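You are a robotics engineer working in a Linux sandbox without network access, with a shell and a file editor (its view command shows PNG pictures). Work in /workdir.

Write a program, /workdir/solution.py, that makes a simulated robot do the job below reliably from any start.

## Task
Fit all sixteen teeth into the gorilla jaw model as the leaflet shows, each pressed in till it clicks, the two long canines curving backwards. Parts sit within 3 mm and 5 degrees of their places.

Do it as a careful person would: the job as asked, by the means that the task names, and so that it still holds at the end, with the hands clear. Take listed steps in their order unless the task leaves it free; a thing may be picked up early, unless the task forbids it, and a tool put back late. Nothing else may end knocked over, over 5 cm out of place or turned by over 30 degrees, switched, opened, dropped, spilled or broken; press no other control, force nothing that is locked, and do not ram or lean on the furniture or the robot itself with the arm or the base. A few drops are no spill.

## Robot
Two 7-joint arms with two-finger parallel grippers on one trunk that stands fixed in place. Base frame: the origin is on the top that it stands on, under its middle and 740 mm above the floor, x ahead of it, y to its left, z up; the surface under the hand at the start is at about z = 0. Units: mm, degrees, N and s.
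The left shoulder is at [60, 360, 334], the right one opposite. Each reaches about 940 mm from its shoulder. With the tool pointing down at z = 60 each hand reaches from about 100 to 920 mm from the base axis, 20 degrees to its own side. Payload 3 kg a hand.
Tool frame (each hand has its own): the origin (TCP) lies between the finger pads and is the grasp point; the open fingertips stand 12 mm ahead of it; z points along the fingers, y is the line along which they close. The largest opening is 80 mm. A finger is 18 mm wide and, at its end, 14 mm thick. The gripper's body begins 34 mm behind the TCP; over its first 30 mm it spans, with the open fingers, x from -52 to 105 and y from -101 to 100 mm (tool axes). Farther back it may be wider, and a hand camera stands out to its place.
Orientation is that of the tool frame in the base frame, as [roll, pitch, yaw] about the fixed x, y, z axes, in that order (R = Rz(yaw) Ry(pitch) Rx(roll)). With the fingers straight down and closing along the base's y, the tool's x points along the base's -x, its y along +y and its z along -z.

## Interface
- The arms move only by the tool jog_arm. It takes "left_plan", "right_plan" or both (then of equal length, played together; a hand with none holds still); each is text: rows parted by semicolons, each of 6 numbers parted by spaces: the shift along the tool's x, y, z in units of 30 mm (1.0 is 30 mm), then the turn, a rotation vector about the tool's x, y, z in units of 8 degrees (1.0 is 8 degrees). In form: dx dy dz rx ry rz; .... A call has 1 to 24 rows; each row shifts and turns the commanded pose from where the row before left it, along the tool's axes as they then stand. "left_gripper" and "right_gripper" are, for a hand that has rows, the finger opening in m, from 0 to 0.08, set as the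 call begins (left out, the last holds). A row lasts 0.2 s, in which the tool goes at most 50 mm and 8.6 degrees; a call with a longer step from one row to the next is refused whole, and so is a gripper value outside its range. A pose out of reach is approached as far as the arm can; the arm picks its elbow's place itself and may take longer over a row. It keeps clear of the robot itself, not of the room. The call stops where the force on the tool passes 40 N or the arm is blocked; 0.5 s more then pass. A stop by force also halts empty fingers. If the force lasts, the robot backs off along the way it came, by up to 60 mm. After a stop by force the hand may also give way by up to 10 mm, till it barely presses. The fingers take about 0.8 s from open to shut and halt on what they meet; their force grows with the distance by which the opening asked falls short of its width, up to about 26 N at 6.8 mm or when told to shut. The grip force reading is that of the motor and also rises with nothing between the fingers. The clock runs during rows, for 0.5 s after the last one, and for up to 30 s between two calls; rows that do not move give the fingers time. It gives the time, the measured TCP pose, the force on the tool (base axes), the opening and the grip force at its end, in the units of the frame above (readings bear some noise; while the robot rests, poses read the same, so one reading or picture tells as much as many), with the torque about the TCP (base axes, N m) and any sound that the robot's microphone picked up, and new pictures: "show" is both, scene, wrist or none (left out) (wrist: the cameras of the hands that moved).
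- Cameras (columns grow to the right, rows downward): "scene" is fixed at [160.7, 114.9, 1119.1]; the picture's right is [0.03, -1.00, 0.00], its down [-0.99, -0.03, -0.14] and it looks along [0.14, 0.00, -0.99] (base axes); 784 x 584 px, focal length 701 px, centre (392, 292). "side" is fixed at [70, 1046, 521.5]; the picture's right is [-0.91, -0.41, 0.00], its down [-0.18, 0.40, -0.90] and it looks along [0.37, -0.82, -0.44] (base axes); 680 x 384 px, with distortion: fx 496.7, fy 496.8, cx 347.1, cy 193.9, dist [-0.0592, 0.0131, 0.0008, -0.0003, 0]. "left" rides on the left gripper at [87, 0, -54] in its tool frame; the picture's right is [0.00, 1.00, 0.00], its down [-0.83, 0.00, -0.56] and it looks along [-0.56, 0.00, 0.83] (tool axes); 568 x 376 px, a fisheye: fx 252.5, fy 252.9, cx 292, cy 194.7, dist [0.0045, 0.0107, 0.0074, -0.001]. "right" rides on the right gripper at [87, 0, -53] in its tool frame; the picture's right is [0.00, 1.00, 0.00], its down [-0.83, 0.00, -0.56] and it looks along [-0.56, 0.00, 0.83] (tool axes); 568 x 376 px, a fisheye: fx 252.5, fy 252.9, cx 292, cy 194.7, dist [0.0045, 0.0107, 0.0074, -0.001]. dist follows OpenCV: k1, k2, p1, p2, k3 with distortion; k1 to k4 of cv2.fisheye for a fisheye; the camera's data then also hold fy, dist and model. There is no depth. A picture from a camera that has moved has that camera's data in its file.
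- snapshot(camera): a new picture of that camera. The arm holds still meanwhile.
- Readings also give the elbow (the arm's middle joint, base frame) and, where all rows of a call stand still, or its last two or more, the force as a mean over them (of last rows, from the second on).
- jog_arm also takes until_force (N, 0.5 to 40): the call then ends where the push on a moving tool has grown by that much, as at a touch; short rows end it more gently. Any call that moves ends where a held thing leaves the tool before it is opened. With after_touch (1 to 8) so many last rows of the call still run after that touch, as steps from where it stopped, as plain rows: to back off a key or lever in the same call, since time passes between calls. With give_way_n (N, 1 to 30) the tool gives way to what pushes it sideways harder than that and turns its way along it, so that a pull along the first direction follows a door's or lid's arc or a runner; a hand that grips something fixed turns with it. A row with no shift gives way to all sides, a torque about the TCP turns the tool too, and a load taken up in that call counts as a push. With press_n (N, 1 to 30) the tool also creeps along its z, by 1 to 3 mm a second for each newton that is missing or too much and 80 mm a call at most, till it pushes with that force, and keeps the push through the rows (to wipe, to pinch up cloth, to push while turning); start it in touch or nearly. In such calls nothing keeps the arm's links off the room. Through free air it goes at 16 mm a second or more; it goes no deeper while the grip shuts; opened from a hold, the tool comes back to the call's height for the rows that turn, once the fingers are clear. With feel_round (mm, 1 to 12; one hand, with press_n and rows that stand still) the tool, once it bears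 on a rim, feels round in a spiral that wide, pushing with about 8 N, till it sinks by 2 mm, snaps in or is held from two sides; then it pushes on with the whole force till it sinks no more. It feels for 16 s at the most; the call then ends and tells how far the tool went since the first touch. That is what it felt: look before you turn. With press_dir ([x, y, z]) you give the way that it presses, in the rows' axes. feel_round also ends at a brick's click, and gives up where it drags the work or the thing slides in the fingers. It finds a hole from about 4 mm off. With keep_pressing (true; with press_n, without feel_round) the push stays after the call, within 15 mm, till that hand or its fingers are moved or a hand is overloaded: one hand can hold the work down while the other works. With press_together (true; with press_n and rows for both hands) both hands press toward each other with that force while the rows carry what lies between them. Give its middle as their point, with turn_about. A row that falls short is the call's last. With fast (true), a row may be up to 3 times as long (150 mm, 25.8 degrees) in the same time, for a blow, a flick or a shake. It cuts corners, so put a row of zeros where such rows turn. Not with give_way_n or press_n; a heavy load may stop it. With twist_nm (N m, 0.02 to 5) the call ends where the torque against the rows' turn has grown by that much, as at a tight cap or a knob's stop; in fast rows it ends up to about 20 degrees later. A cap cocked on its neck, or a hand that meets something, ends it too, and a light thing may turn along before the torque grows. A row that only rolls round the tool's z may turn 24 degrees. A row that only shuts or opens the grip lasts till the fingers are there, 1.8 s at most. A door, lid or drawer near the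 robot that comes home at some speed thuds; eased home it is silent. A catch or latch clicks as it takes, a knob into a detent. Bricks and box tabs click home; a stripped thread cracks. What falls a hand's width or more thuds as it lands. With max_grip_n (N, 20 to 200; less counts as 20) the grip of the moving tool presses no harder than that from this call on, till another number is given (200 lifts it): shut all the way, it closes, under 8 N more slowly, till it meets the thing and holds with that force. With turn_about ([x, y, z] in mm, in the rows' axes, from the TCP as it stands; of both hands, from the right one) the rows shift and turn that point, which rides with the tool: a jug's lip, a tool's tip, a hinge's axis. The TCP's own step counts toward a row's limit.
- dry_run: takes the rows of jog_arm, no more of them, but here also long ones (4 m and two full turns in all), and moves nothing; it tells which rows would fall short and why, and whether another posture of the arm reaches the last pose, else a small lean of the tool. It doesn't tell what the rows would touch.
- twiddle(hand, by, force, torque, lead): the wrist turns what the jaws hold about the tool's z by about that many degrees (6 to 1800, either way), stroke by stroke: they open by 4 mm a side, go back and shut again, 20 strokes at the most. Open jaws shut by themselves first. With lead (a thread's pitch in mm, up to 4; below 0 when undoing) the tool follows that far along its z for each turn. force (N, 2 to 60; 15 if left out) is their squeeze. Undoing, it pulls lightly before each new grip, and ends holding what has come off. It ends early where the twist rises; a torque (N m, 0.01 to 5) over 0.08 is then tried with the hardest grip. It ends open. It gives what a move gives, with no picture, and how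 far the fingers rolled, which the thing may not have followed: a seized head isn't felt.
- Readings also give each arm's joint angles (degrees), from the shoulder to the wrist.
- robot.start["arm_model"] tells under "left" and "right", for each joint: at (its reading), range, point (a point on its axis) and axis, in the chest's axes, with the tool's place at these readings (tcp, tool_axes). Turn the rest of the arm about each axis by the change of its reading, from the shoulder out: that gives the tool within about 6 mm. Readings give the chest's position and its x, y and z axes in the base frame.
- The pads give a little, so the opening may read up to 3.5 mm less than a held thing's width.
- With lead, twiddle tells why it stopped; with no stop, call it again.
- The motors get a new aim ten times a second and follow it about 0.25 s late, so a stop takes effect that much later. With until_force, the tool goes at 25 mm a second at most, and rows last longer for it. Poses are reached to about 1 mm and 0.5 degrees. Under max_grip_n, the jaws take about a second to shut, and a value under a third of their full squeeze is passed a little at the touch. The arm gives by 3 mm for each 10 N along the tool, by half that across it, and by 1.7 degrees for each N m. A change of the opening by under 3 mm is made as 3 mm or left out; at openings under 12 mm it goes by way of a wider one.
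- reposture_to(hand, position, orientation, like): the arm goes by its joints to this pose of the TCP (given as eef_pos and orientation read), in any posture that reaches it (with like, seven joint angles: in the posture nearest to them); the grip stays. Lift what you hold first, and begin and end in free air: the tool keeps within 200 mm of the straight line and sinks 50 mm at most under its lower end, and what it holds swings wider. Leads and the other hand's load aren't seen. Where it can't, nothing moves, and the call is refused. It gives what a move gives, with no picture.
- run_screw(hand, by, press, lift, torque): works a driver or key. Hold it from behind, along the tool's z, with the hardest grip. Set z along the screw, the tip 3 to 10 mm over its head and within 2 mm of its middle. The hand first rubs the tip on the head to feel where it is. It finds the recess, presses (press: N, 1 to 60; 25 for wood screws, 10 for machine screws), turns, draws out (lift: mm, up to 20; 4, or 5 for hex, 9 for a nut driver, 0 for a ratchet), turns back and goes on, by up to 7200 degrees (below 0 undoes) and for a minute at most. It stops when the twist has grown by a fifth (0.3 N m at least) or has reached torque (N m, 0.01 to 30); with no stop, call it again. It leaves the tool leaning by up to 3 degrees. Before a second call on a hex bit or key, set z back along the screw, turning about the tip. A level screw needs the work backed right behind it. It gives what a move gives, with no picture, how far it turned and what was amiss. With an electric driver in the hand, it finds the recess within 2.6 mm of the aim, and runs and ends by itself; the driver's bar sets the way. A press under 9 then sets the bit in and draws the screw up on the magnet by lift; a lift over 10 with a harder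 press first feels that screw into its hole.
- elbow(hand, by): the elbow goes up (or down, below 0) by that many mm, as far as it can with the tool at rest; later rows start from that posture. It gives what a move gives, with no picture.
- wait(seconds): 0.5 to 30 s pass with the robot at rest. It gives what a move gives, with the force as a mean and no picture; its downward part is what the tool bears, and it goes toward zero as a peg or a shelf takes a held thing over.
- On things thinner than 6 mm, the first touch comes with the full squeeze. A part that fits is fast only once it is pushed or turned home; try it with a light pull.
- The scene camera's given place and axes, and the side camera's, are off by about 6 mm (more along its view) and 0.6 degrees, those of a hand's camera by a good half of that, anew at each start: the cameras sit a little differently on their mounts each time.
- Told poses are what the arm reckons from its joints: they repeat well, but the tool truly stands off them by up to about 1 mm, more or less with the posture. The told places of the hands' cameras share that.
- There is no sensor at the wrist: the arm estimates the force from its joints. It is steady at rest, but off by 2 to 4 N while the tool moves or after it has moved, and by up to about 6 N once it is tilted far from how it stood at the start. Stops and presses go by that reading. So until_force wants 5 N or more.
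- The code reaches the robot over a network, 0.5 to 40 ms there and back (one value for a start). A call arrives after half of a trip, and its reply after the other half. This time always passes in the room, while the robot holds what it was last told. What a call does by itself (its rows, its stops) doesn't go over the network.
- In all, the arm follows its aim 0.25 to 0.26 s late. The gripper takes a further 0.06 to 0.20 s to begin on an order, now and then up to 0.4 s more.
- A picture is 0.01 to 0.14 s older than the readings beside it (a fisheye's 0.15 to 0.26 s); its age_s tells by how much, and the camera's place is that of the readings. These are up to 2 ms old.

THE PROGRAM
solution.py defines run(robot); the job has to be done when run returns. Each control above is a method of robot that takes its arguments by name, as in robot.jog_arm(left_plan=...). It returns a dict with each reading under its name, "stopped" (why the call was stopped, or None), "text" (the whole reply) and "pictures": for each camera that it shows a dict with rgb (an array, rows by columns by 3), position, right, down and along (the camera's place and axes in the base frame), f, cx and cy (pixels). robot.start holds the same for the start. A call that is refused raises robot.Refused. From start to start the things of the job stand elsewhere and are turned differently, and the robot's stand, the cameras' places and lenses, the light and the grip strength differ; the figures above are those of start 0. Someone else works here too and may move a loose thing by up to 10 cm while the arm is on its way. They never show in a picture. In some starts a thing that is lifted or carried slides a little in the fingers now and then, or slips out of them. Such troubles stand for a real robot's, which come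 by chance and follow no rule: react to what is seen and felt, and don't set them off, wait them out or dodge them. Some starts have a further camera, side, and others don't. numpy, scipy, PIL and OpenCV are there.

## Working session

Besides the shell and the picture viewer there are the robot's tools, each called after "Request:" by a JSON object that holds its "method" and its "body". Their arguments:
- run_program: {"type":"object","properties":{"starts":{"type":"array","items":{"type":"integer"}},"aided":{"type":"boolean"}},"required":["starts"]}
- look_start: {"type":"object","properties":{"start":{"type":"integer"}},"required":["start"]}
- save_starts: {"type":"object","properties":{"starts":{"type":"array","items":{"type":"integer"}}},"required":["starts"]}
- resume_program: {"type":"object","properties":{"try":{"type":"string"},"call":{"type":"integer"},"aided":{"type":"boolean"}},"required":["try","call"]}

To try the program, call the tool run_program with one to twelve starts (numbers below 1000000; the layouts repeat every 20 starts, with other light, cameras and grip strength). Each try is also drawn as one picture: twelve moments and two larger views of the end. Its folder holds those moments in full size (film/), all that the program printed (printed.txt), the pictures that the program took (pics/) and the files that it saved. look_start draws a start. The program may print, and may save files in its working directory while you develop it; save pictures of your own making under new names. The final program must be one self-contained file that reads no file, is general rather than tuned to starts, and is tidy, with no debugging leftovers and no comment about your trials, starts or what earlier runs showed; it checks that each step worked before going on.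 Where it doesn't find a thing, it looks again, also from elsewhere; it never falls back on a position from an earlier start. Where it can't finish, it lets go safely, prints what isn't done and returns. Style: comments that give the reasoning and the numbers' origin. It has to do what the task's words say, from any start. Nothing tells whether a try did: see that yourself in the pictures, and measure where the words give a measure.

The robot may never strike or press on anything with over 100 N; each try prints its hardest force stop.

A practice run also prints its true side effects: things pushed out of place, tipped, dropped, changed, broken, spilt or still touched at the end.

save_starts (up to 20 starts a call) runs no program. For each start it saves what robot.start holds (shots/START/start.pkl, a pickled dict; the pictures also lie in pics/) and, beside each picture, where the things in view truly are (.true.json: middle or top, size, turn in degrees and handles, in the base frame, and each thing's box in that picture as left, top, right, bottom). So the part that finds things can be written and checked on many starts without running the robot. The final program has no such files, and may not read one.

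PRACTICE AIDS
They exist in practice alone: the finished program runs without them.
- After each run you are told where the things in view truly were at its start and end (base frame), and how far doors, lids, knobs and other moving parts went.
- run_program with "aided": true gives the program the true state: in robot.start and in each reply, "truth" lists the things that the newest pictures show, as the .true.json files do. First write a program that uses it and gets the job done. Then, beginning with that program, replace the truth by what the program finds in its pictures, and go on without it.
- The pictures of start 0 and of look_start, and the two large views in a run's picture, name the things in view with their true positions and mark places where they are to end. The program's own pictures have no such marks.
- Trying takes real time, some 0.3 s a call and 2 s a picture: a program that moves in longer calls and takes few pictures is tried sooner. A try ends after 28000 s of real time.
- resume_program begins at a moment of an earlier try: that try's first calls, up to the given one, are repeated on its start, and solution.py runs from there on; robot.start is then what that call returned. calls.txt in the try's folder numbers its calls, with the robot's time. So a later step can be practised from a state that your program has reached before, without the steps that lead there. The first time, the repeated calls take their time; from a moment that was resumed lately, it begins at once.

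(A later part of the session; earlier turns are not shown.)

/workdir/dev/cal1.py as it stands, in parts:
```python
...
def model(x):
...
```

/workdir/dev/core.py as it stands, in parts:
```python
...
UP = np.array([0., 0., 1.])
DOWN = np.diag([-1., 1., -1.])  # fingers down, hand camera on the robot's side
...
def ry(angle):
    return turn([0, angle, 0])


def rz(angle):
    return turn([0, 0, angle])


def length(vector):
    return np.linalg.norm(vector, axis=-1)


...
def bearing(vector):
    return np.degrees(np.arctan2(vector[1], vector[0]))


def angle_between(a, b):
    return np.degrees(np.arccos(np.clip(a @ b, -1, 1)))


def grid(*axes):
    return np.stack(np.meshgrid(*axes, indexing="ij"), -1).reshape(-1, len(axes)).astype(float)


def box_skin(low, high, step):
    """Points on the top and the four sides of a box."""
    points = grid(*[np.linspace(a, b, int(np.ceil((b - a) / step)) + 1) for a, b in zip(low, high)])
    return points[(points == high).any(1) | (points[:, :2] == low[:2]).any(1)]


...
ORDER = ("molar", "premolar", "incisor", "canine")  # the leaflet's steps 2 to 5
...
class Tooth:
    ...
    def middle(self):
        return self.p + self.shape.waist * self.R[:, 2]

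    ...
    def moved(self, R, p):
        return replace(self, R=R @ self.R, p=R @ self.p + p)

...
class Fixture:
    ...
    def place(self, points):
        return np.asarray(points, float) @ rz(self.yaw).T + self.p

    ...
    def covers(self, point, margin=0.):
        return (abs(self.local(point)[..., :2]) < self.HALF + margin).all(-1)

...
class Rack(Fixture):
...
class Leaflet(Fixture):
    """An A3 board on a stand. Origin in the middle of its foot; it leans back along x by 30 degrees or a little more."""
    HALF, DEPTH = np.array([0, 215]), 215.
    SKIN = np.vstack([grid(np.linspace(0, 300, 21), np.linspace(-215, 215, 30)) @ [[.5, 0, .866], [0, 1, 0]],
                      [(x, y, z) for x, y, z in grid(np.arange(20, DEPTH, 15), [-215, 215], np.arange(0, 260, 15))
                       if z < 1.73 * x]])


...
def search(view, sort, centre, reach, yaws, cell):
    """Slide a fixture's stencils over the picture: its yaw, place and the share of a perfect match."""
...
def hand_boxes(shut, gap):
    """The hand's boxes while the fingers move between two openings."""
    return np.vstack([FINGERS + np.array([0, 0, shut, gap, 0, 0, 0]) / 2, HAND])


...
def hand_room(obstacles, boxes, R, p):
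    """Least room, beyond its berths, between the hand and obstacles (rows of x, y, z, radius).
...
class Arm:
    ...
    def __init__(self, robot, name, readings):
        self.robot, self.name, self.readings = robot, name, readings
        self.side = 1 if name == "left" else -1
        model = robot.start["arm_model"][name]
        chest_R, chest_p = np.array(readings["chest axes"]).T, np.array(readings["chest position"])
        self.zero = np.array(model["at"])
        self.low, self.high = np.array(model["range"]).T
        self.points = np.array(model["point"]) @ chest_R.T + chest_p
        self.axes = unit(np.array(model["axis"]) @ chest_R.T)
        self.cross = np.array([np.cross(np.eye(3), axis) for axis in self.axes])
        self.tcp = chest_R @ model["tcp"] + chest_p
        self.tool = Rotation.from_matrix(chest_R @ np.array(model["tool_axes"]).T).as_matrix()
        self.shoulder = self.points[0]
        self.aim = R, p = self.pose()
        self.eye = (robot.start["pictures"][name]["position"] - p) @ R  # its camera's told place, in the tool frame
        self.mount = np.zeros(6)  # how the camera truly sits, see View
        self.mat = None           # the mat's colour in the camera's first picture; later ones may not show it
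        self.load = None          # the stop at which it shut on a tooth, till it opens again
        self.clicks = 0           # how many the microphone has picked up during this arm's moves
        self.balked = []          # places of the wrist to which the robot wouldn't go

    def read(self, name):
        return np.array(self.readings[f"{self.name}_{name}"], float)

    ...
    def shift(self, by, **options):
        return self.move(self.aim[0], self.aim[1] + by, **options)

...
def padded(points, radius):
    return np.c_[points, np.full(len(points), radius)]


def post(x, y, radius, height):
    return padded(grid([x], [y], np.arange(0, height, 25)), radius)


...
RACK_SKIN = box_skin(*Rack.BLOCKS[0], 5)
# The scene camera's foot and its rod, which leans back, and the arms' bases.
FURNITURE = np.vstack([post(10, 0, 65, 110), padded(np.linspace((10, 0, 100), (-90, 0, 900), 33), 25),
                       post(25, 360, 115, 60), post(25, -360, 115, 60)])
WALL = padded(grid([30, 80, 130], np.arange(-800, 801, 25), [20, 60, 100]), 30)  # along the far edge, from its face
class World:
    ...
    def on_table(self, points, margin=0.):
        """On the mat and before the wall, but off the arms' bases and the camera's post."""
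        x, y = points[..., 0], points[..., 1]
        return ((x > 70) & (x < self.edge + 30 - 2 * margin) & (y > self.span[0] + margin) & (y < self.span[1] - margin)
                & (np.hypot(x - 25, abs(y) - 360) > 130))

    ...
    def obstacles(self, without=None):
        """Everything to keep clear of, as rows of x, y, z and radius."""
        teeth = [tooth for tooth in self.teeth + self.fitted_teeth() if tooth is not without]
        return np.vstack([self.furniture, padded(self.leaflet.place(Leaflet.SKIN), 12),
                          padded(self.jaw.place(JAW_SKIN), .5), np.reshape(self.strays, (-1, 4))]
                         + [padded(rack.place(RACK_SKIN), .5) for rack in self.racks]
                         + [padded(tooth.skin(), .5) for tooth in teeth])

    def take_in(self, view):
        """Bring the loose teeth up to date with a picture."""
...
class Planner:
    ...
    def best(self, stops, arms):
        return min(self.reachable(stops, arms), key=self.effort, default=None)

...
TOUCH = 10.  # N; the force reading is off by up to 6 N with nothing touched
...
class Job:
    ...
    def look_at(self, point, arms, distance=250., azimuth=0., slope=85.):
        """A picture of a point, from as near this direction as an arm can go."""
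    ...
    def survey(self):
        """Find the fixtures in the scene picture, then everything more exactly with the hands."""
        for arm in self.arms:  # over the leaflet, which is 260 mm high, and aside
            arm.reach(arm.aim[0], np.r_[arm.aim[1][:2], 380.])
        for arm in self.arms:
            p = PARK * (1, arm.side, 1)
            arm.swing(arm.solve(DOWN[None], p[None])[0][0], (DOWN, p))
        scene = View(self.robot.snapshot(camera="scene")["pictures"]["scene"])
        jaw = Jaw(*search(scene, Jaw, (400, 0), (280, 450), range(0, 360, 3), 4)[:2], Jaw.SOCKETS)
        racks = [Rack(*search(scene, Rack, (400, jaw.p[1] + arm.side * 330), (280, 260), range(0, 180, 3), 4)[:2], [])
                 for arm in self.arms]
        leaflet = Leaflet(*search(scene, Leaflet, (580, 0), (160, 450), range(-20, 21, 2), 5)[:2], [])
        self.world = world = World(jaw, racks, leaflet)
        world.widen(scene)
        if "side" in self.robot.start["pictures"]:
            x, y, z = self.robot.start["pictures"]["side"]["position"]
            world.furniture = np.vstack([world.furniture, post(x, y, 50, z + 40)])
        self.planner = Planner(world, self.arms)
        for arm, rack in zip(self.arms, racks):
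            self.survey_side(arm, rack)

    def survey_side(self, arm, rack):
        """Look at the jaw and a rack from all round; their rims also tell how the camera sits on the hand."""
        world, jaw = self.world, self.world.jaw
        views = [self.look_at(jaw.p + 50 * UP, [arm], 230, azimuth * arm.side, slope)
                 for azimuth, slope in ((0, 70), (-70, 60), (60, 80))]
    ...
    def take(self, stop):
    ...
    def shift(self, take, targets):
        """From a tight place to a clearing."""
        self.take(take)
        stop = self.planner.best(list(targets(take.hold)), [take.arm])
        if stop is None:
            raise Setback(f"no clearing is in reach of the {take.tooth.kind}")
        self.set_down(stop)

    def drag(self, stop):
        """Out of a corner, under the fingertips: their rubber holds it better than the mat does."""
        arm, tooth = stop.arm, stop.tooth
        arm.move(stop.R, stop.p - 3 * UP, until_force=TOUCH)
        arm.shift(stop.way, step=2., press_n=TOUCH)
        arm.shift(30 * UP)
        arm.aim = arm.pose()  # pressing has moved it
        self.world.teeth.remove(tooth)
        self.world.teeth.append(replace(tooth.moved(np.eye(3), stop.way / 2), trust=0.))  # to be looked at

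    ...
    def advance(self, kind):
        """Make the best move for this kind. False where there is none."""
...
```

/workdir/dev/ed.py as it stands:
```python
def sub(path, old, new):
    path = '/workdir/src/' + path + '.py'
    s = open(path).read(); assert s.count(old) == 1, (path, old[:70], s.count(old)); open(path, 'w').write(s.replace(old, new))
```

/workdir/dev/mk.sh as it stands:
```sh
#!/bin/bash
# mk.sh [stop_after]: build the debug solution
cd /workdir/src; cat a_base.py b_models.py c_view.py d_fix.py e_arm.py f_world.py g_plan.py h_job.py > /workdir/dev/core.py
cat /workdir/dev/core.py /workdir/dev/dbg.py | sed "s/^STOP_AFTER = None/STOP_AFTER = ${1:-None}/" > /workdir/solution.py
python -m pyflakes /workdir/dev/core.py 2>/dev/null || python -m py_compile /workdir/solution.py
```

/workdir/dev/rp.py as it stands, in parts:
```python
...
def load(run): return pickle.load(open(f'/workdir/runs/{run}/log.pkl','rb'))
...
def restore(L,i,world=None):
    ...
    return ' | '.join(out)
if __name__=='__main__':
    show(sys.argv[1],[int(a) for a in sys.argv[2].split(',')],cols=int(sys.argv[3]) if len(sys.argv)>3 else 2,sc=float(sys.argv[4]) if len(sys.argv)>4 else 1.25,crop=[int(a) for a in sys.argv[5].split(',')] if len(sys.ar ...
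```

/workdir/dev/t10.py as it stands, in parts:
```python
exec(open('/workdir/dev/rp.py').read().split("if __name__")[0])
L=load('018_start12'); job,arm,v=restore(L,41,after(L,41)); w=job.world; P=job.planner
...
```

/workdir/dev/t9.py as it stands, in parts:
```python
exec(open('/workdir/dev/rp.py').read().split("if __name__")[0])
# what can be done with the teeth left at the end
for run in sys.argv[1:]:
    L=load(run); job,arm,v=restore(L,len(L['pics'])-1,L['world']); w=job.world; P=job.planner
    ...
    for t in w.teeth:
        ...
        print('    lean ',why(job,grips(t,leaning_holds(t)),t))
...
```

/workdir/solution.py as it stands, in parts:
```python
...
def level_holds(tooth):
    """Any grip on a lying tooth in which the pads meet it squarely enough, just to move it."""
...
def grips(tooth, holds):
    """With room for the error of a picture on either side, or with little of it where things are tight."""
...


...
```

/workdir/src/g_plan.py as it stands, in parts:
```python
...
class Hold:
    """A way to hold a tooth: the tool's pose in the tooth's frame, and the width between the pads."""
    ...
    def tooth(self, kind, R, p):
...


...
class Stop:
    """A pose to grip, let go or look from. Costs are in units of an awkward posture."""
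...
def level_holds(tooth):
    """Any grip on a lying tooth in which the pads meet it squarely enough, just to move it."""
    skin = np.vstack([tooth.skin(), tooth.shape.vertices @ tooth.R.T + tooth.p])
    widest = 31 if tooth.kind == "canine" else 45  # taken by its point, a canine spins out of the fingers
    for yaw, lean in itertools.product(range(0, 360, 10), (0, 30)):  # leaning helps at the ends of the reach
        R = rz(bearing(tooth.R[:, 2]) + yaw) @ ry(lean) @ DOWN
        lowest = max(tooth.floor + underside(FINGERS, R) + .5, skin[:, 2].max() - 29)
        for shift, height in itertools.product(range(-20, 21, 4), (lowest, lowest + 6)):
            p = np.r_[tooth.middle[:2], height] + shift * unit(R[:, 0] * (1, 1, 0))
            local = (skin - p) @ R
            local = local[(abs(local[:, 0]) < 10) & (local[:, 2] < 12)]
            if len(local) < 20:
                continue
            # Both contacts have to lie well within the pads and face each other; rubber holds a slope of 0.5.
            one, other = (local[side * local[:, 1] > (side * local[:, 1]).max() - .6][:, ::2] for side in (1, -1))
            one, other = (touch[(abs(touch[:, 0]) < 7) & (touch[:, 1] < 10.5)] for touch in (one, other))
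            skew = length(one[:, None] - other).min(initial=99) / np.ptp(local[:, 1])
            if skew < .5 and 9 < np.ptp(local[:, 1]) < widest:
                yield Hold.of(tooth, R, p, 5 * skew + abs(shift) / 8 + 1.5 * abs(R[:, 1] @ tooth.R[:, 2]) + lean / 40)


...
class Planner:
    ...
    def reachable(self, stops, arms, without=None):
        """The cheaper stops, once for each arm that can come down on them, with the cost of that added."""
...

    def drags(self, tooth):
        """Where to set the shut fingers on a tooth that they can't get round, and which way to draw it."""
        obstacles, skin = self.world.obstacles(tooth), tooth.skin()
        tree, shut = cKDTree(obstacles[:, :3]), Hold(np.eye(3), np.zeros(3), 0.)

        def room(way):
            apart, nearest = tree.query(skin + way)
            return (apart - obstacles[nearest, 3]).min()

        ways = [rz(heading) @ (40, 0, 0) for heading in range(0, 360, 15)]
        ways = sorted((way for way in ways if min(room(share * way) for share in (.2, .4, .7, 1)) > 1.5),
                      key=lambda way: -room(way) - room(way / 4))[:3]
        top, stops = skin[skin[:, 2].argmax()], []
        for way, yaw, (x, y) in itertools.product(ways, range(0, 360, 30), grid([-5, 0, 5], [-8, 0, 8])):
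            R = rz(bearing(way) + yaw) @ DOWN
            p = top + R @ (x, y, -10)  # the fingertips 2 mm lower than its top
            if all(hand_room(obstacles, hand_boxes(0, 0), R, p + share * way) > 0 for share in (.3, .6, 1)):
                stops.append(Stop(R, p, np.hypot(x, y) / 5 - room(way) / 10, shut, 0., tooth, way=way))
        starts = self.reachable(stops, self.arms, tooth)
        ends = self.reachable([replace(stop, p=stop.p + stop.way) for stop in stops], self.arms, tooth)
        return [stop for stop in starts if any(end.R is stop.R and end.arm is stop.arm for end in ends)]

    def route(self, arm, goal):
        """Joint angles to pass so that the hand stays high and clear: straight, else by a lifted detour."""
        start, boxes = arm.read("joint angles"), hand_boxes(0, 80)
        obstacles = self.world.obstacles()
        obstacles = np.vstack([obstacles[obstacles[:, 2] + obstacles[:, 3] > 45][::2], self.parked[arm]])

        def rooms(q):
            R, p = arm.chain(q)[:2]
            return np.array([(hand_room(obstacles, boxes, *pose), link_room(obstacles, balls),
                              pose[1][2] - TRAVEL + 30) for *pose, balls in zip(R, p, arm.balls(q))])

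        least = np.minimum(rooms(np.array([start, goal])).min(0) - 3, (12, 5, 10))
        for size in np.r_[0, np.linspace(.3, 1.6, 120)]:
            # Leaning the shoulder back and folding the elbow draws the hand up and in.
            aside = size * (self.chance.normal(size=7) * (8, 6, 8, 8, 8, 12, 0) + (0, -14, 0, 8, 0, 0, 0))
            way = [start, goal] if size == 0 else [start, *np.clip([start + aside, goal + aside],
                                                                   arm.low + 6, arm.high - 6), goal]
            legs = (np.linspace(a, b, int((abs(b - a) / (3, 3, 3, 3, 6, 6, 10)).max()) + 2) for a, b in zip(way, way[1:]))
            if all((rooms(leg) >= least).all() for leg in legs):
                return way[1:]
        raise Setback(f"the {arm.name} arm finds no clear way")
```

```bash
cd /workdir; python - <<'EOF'
import sys; sys.path.insert(0,'/workdir/dev')
from ed import sub
sub('f_world','''# The scene camera's foot and its rod, which leans back, and the arms' bases.
FURNITURE = np.vstack([post(10, 0, 65, 110), padded(np.linspace((10, 0, 100), (-90, 0, 900), 33), 25),
                       post(25, 360, 115, 60), post(25, -360, 115, 60)])''','''# The scene camera's round foot, the plate on that and the rod, which leans back; then the arms' bases.
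FURNITURE = np.vstack([post(0, 0, 50, 60), padded(box_skin((-70, -27, 88), (70, 27, 108), 7), 2),
                       padded(np.linspace((10, 0, 100), (-90, 0, 900), 33), 25),
                       post(25, 360, 115, 60), post(25, -360, 115, 60)])''')
sub('f_world','padded(self.leaflet.place(Leaflet.SKIN), 12)','padded(self.leaflet.place(Leaflet.SKIN), 6)')
sub('d_fix','''    SKIN = np.vstack([grid(np.linspace(0, 300, 21), np.linspace(-215, 215, 30)) @ [[.5, 0, .866], [0, 1, 0]],
                      [(x, y, z) for x, y, z in grid(np.arange(20, DEPTH, 15), [-215, 215], np.arange(0, 260, 15))
                       if z < 1.73 * x]])''','''    SKIN = np.vstack([grid(np.linspace(0, 300, 31), np.linspace(-215, 215, 44)) @ [[.5, 0, .866], [0, 1, 0]],
                      [(x, y, z) for x, y, z in grid(np.arange(20, DEPTH, 15), [-215, 215], np.arange(0, 260, 15))
                       if z < 1.73 * x]])''')
sub('e_arm','''        self.points = np.array(model["point"])''','''        self.low[5] = -10  # folded further back, the hand comes near its own forearm
        self.points = np.array(model["point"])''')
sub('h_job','''        racks = [Rack(*search''','''        # Begun at the end nearer the camera's post, the incisors leave the hand room to lean away from that.
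        if length(jaw.place([1, 0, 0])) < length(jaw.p):
            jaw.holes = [replace(socket, x=-socket.x) for socket in jaw.holes]
        racks = [Rack(*search''')
sub('h_job','''            self.survey_side(arm, rack)

''','''            self.survey_side(arm, rack)
        view = self.look_at(leaflet.p, self.arms, 330, slope=70)  # teeth may lie at its foot, where every mm counts
        leaflet.yaw, leaflet.p, _ = search(view, Leaflet, leaflet.p, (21, 21), leaflet.yaw + np.arange(-4, 4.1, .5), 1.5)
        world.take_in(view)

''')
s=open('/workdir/src/g_plan.py').read()
a=s.index('    def drags'); b=s.index('    def route')
s=s[:a]+'''    def escapes(self, tooth):
        """The strokes of 40 mm along which a tooth is free to slide, with a cost for the best that lies that way."""
        obstacles, skin = self.world.obstacles(tooth), tooth.skin()
        tree, found = cKDTree(obstacles[:, :3]), []

        def room(way):
            apart, nearest = tree.query(skin + way)
            return (apart - obstacles[nearest, 3]).min()

        def cramp(way):
            """From how few sides an upright hand could take it there; none can within 330 mm of its shoulder."""
            p = np.r_[(tooth.middle + way)[:2], tooth.floor + 15]
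            tight = np.mean([hand_room(obstacles, hand_boxes(20, 50), rz(yaw) @ DOWN, p) < 0 for yaw in range(0, 360, 30)])
            return 6 * tight + sum(max(330 - length((p - arm.shoulder)[:2]), 0) for arm in self.arms) / 30

        least = min(room(0 * UP), 2) - 1
        for way in [rz(heading) @ (40, 0, 0) for heading in range(0, 360, 15)]:
            free = list(itertools.takewhile(lambda share: room(share * way) > least and self.world.on_table(
                tooth.middle + share * way, 20), np.arange(.25, 3.1, .25)))
            if free[3:]:
                found.append((way, min(cramp(share * way) + share for share in free[3::4])))
        return sorted(found, key=lambda escape: escape[1])

    def drags(self, tooth):
        """Where to set the shut fingers on a tooth that they can't get round, and which way to draw it."""
        obstacles, skin, escapes = self.world.obstacles(tooth), tooth.skin(), self.escapes(tooth)
        top, shut, stops = skin[skin[:, 2].argmax()], Hold(np.eye(3), np.zeros(3), 0.), []
        for yaw, lean, y in itertools.product(range(0, 360, 15), (0, 15, 30, 45), (-8, 0, 8)):
            R = rz(yaw) @ ry(lean) @ DOWN
            # The fingertips end 12 mm ahead of the TCP; leaning, they touch with their lower edge.
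            p = top - R @ (-9 if lean else 0, y, 12) - UP
            if hand_room(obstacles, hand_boxes(0, 0), R, p) > -self.daring:
                clear = (escape for escape in escapes if all(
                    hand_room(obstacles, hand_boxes(0, 0), R, p + share * escape[0]) > -1 for share in (.25, .5, .75, 1)))
                stops += [Stop(R, p, cost + lean / 15 + abs(y) / 5, shut, 0., tooth, way=way)
                          for way, cost in itertools.islice(clear, 3)]
        starts = self.reachable(stops, self.arms, tooth)
        ends = self.reachable([replace(stop, p=stop.p + stop.way) for stop in stops], self.arms, tooth)
        ends = {(id(end.R), id(end.way), end.arm) for end in ends}
        return [stop for stop in starts if (id(stop.R), id(stop.way), stop.arm) in ends]

'''+s[b:]
open('/workdir/src/g_plan.py','w').write(s)
sub('g_plan','itertools.product(range(0, 360, 10), (0, 30)):  # leaning helps at the ends of the reach','itertools.product(range(0, 360, 10), (0, 15, 30, 45)):  # leaning helps at the ends of the reach')
sub('h_job','''        arm.shift(stop.way, step=2., press_n=TOUCH)''','''        arm.shift(stop.way, step=2., press_n=TOUCH, press_dir=(-UP @ stop.R).tolist())''')
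EOF
bash dev/mk.sh; time python dev/t9.py 018_start3 018_start7 018_start8 018_start12
```

```text
018_start3 racks [(array([408.7, 401.9]), 84), (array([ 406. , -119.1]), 96)] leaflet [589.7  88.9] strays []
  incisor [323.9 387.9   7.5] tilt 87 head 83 trust 0.98 fail 0 seats 8
    lean  n=14 room=0 (max -2.5)
    level n=928 room=55 (max 13.5) | l: ik 33 hover 6 high 4 strain 4 link 4 park 4 hand 4 | r: ik 50 hover 50 high 38 strain 38 link 38 park 6 hand 3
    drags 47
  canine [343.9 433.8  12. ] tilt 94 head 91 trust 0.99 fail 0 seats 4
    lean  n=14 room=0 (max -2.5)
    level n=740 room=0 (max -2.2)
    drags 64
018_start7 racks [(array([355.8, 299.1]), 83), (array([ 358.7, -218.3]), 95)] leaflet [519.6 -61.6] strays []
  incisor [488.   -5.4   7.5] tilt 86 head 86 trust 0.89 fail 0 seats 6
    lean  n=14 room=0 (max -13.3)
    level n=934 room=0 (max -3.3)
    drags 4
018_start8 racks [(array([357.2, 398.6]), 84), (array([ 358.5, -113.9]), 96)] leaflet [540.9 169.9] strays []
  molar [290.3 476.1  13.7] tilt 64 head -125 trust 1.52 fail 1 seats 12
    lean  n=14 room=0 (max -2.5)
    level n=1850 room=157 (max 19.1) | l: ik 130 hover 22 high 16 strain 16 link 16 park 16 hand 16 | r: ik 2 hover 2 high 0 strain 0 link 0 park 0 hand 0
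    drags 19
  canine [539.1 -35.3  12. ] tilt 94 head 141 trust 0.14 fail 0 seats 0
    lean  n=14 room=0 (max -9.0)
    level n=712 room=0 (max -9.0)
    drags 0
018_start12 racks [(array([357.1, 337.5]), 86), (array([ 335.4, -151.1]), 95)] leaflet [544.9  76.4] strays []
  incisor [482.2  89.    7.6] tilt 86 head 138 trust 0.93 fail 0 seats 0
    lean  n=14 room=0 (max -1.2)
    level n=928 room=148 (max 18.2) | l: ik 134 hover 134 high 134 strain 134 link 134 park 134 hand 134 | r: ik 148 hover 148 high 148 strain 148 link 148 park 148 hand 148
    drags 472
real	0m40.671s
user	0m37.138s
sys	0m0.253s
```

```bash
cd /workdir; python - <<'EOF'
import sys; sys.path.insert(0,'/workdir/dev')
from ed import sub
sub('g_plan','top, shut, stops = skin[skin[:, 2].argmax()], Hold(np.eye(3), np.zeros(3), 0.), []','top, stops = skin[skin[:, 2].argmax()], []')
sub('g_plan','abs(y) / 5, shut, 0., tooth, way=way)','abs(y) / 5, Hold(R, p, 0.), 0., tooth, way=way)')
sub('g_plan','''        starts = self.reachable(stops, self.arms, tooth)
        ends = self.reachable([replace(stop, p=stop.p + stop.way) for stop in stops], self.arms, tooth)
        ends = {(id(end.R), id(end.way), end.arm) for end in ends}
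        return [stop for stop in starts if (id(stop.R), id(stop.way), stop.arm) in ends]
''','''        ends = self.reachable([replace(stop, p=stop.p + stop.way) for stop in stops], self.arms, tooth)
        ends = {(end.hold, end.arm) for end in ends}
        return [stop for stop in self.reachable(stops, self.arms, tooth) if (stop.hold, stop.arm) in ends]
''')
EOF
bash dev/mk.sh; cat > dev/t12.py <<'EOF'
exec(open('/workdir/dev/rp.py').read().split("if __name__")[0])
# random lying teeth: does the planner get each to a rack?
seed=int(sys.argv[1]); N=int(sys.argv[2]); only=[int(a) for a in sys.argv[3].split(',')] if len(sys.argv)>3 else None
runs=['017_start1','017_start2','018_start3','018_start4','017_start5','017_start6','018_start7','018_start8','018_start9','018_start10','018_start11','018_start12']
cache={}
def case(n):
    rng=np.random.default_rng(1000*seed+n); run=runs[rng.integers(len(runs))]
    if run not in cache:
        L=load(run); cache[run]=dict(L,pics=L['pics'][-1:])
    L=cache[run]; job,arm,v=restore(L,0,L['world']); w=job.world; w.teeth=[]; w.strays=[]
    if length(w.jaw.place([1,0,0]))<length(w.jaw.p): w.jaw.holes=[replace(s,x=-s.x) for s in w.jaw.holes]
    kind=ORDER[rng.integers(4)]; last=max(i for i,s in enumerate(w.jaw.holes) if s.kind==kind); w.fitted=w.jaw.holes[:last]
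    ob=w.obstacles(); tree=cKDTree(ob[:,:3]); poses=[t for t in w.finder.poses if t.kind==kind]
    while True:
        t=poses[rng.integers(len(poses))].moved(np.eye(3),np.array([rng.uniform(170,600),w.jaw.p[1]+rng.uniform(-520,520),0]))
        d,i=tree.query(t.skin()); room=(d-ob[i,3]).min()
        if room>0 and not any(f.covers(t.middle) for f in w.fixtures) and not (t.middle[0]>w.leaflet.p[0] and abs(t.middle[1]-w.leaflet.p[1])<215) and (room<35 or rng.random()<.2): break
    t.trust=1.; w.teeth=[t]; return run,job,kind,t
class Done(Exception): pass
for n in only or range(N):
    run,job,kind,t=case(n); w=job.world; log=[]; t0=time.time(); s0=f'{n} {run[4:]} {kind} {t.middle[:2].round()} t{t.tilt:.0f} h{bearing(t.R[:,2]):.0f}'
    job.approach=lambda stop,plan:stop
    def stand(take,targets): log.append('stand'); raise Done
    def shift(take,targets):
        w.teeth=[]; s=job.planner.best(list(targets(take.hold)),[take.arm]); w.teeth=[replace(s.tooth,failures=take.tooth.failures)]; log.append('shift')
    def drag(s):
        t=s.tooth.moved(np.eye(3),.75*s.way)
        if t.tilt>135: o=[p for p in w.finder.poses if p.kind==kind][0]; t=replace(o.moved(np.eye(3),t.middle*(1,1,0)),failures=t.failures)
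        w.teeth=[t]; log.append('drag%.0f'%angle_between(-s.R[:,2],UP))
    job.stand_up,job.shift,job.drag=stand,shift,drag
    try:
        while job.advance(kind): pass
        print('FAIL',s0,log,w.teeth[0].middle[:2].round(),'%.0fs'%(time.time()-t0),flush=True)
    except Done: print('ok  ',s0,log,'%.0fs'%(time.time()-t0),flush=True)
EOF
export OMP_NUM_THREADS=1 OPENBLAS_NUM_THREADS=1; (timeout 560 python dev/t12.py 1 60 > v/a1.txt 2>&1 &  timeout 560 python dev/t12.py 2 60 > v/a2.txt 2>&1; wait); cat v/a1.txt v/a2.txt | grep -c ^ok; grep -hv "\['stand'\]\|\['shift', 'stand'\]" v/a1.txt v/a2.txt
```

```text
116
FAIL 2 start8 premolar [491.  25.] t80 h105 [] [491.  25.] 14s
ok   7 start1 molar [ 489. -437.] t180 h45 ['drag0', 'stand'] 12s
ok   8 start5 molar [533.  16.] t180 h-75 ['drag0', 'shift', 'stand'] 19s
FAIL 9 start9 molar [ 182. -333.] t66 h-60 [] [ 182. -333.] 17s
ok   27 start8 molar [517. 382.] t180 h60 ['drag0', 'shift', 'stand'] 24s
ok   30 start5 molar [ 188. -387.] t70 h165 ['shift', 'shift', 'stand'] 23s
ok   32 start6 canine [429. -51.] t96 h150 ['drag0', 'shift', 'stand'] 14s
ok   37 start5 premolar [358. 453.] t80 h-165 ['drag15', 'shift', 'stand'] 19s
ok   54 start4 molar [ 341. -290.] t180 h-90 ['drag0', 'stand'] 10s
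ok   9 start11 molar [594. -14.] t66 h-120 ['drag45', 'shift', 'stand'] 25s
ok   14 start5 canine [284. 149.] t105 h-15 ['shift', 'shift', 'stand'] 15s
FAIL 17 start6 canine [189. 361.] t96 h120 [] [189. 361.] 14s
ok   23 start6 molar [578. 382.] t180 h-90 ['drag0', 'shift', 'stand'] 17s
ok   36 start3 canine [446.  -4.] t105 h-0 ['drag15', 'shift', 'stand'] 21s
FAIL 42 start9 incisor [574. -54.] t94 h120 [] [574. -54.] 14s
ok   51 start7 incisor [ 305. -237.] t86 h75 ['shift', 'shift', 'stand'] 13s
ok   54 start9 incisor [583. -88.] t94 h-105 ['drag45', 'stand'] 7s
ok   56 start7 canine [ 239. -179.] t105 h15 ['shift', 'shift', 'stand'] 15s
```

```bash
cd /workdir; bash dev/mk.sh; wc -l solution.py; cat > dev/t13.py <<'EOF'
src=open('/workdir/dev/t12.py').read().split('class Done')[0]
import sys
args=sys.argv[1:]
for a in args:
    s,n=a.split(':'); sys.argv=['x',s,'1']; exec(src)
    run,job,kind,t=case(int(n)); P=job.planner; w=job.world
    print(a,run,kind,t.middle,'jaw',w.jaw.p,round(w.jaw.yaw),'leaf',w.leaflet.p,w.leaflet.yaw)
    print('   level',why(job,grips(t,level_holds(t)),t)); print('   escapes',[(round(bearing(x)),round(c,1)) for x,c in P.escapes(t)])
    top=t.skin()[t.skin()[:,2].argmax()]
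    st=[Stop(R,top-R@(-9 if lean else 0,y,12)-UP,0,Hold(R,top,0.),0.,t) for yaw,lean,y in itertools.product(range(0,360,15),(0,15,30,45),(-8,0,8)) for R in [rz(yaw)@ry(lean)@DOWN]]
    print('   drag',why(job,st,t))
EOF
python dev/t13.py 1:2 1:9 2:17 2:42
```

```text
2011 solution.py
1:2 018_start8 premolar [491.5  25.3  11.8] jaw [372.6 140.2   0.5] 270 leaf [540.9 169.9   0. ] -6
   level n=1604 room=0 (max -0.8)
   escapes [(-120, np.float64(4.5)), (-105, np.float64(4.5)), (-90, np.float64(6.0)), (180, np.float64(7.0)), (-165, np.float64(7.0)), (-150, np.float64(7.0)), (-135, np.float64(7.0)), (-75, np.float64(7.0))]
   drag n=288 room=0 (max -2.1)
1:9 018_start9 molar [ 182.1 -333.5   13.5] jaw [426.6  28.2   0.3] 269 leaf [592.6 100.5   0. ] 2
   level n=1850 room=98 (max 20.0) | l: ik 76 hover 76 high 68 strain 68 link 68 park 50 hand 0 | r: ik 26 hover 0 high 0 strain 0 link 0 park 0 hand 0
   escapes [(30, np.float64(5.9)), (-15, np.float64(6.1)), (45, np.float64(6.2)), (15, np.float64(6.2)), (0, np.float64(6.2)), (-30, np.float64(6.4)), (60, np.float64(6.5)), (-45, np.float64(6.8)), (75, np.float64(7.0)), (-60, np.float64(7.4)), (90, np.float64(10.6)), (-75, np.float64(11.1)), (105, np.float64(12.4)), (-90, np.float64(13.4)), (120, np.float64(14.0)), (-105, np.float64(14.3)), (135, np.float64(14.4)), (-120, np.float64(14.6)), (150, np.float64(14.7))]
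   drag n=288 room=38 (max 20.0) | l: ik 35 hover 35 high 33 strain 33 link 33 park 14 hand 0 | r: ik 0 hover 0 high 0 strain 0 link 0 park 0 hand 0
2:17 017_start6 canine [189.  361.4  12.1] jaw [422.6  94.6   0.4] 271 leaf [580.6 116.1   0. ] -2
   level n=730 room=64 (max 20.0) | l: ik 8 hover 0 high 0 strain 0 link 0 park 0 hand 0 | r: ik 64 hover 64 high 64 strain 64 link 64 park 26 hand 0
   escapes [(15, np.float64(5.8)), (-15, np.float64(5.8)), (30, np.float64(6.0)), (-30, np.float64(6.0)), (0, np.float64(6.0)), (45, np.float64(6.3)), (-45, np.float64(6.3)), (60, np.float64(6.8)), (-60, np.float64(6.8)), (75, np.float64(7.4)), (-75, np.float64(7.9)), (90, np.float64(11.1)), (-90, np.float64(12.2)), (105, np.float64(13.8)), (-105, np.float64(13.9)), (120, np.float64(14.2)), (-120, np.float64(14.2)), (135, np.float64(14.5))]
   drag n=288 room=42 (max 20.0) | l: ik 0 hover 0 high 0 strain 0 link 0 park 0 hand 0 | r: ik 29 hover 29 high 27 strain 27 link 27 park 9 hand 0
2:42 018_start9 incisor [574.  -53.7   8.6] jaw [426.6  28.2   0.3] 269 leaf [592.6 100.5   0. ] 2
   level n=848 room=0 (max -3.5)
   escapes [(-90, np.float64(6.0)), (90, np.float64(7.0)), (-75, np.float64(7.0))]
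   drag n=288 room=0 (max -1.3)
```

```bash
cd /workdir; python - <<'EOF'
import sys; sys.path.insert(0,'/workdir/dev')
from ed import sub
sub('h_job','''        self.planner.daring = 0.
        for patience in (4, 9):  # a tooth that keeps failing waits till all else has been tried
''','''        # A tooth that keeps failing waits till all else has been tried; so does a move with hardly any berth.
        for patience, self.planner.daring in ((4, 0.), (9, 0.), (12, 2.2)):
''')
sub('h_job','''        world = self.world
        for look in range(4):
''','''        world, daring = self.world, self.planner.daring + 1  # a close look makes things surer
        for look in range(4):
''')
sub('h_job','self.planner.daring = 1.','self.planner.daring = daring')
sub('g_plan','  # by how much the berths are cut, once a close look has made things surer','  # by how much the berths are cut')
sub('g_plan','p + share * escape[0]) > -1 for','p + share * escape[0]) > -1 - self.daring for')
EOF
bash dev/mk.sh; export OMP_NUM_THREADS=1 OPENBLAS_NUM_THREADS=1; (python dev/t12.py 1 60 2 & python dev/t12.py 2 60 42; wait)
```

```text
ok   2 start8 premolar [491.  25.] t80 h105 ['shift', 'stand'] 19s
ok   42 start9 incisor [574. -54.] t94 h120 ['drag0', 'drag0', 'shift', 'stand'] 26s
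```

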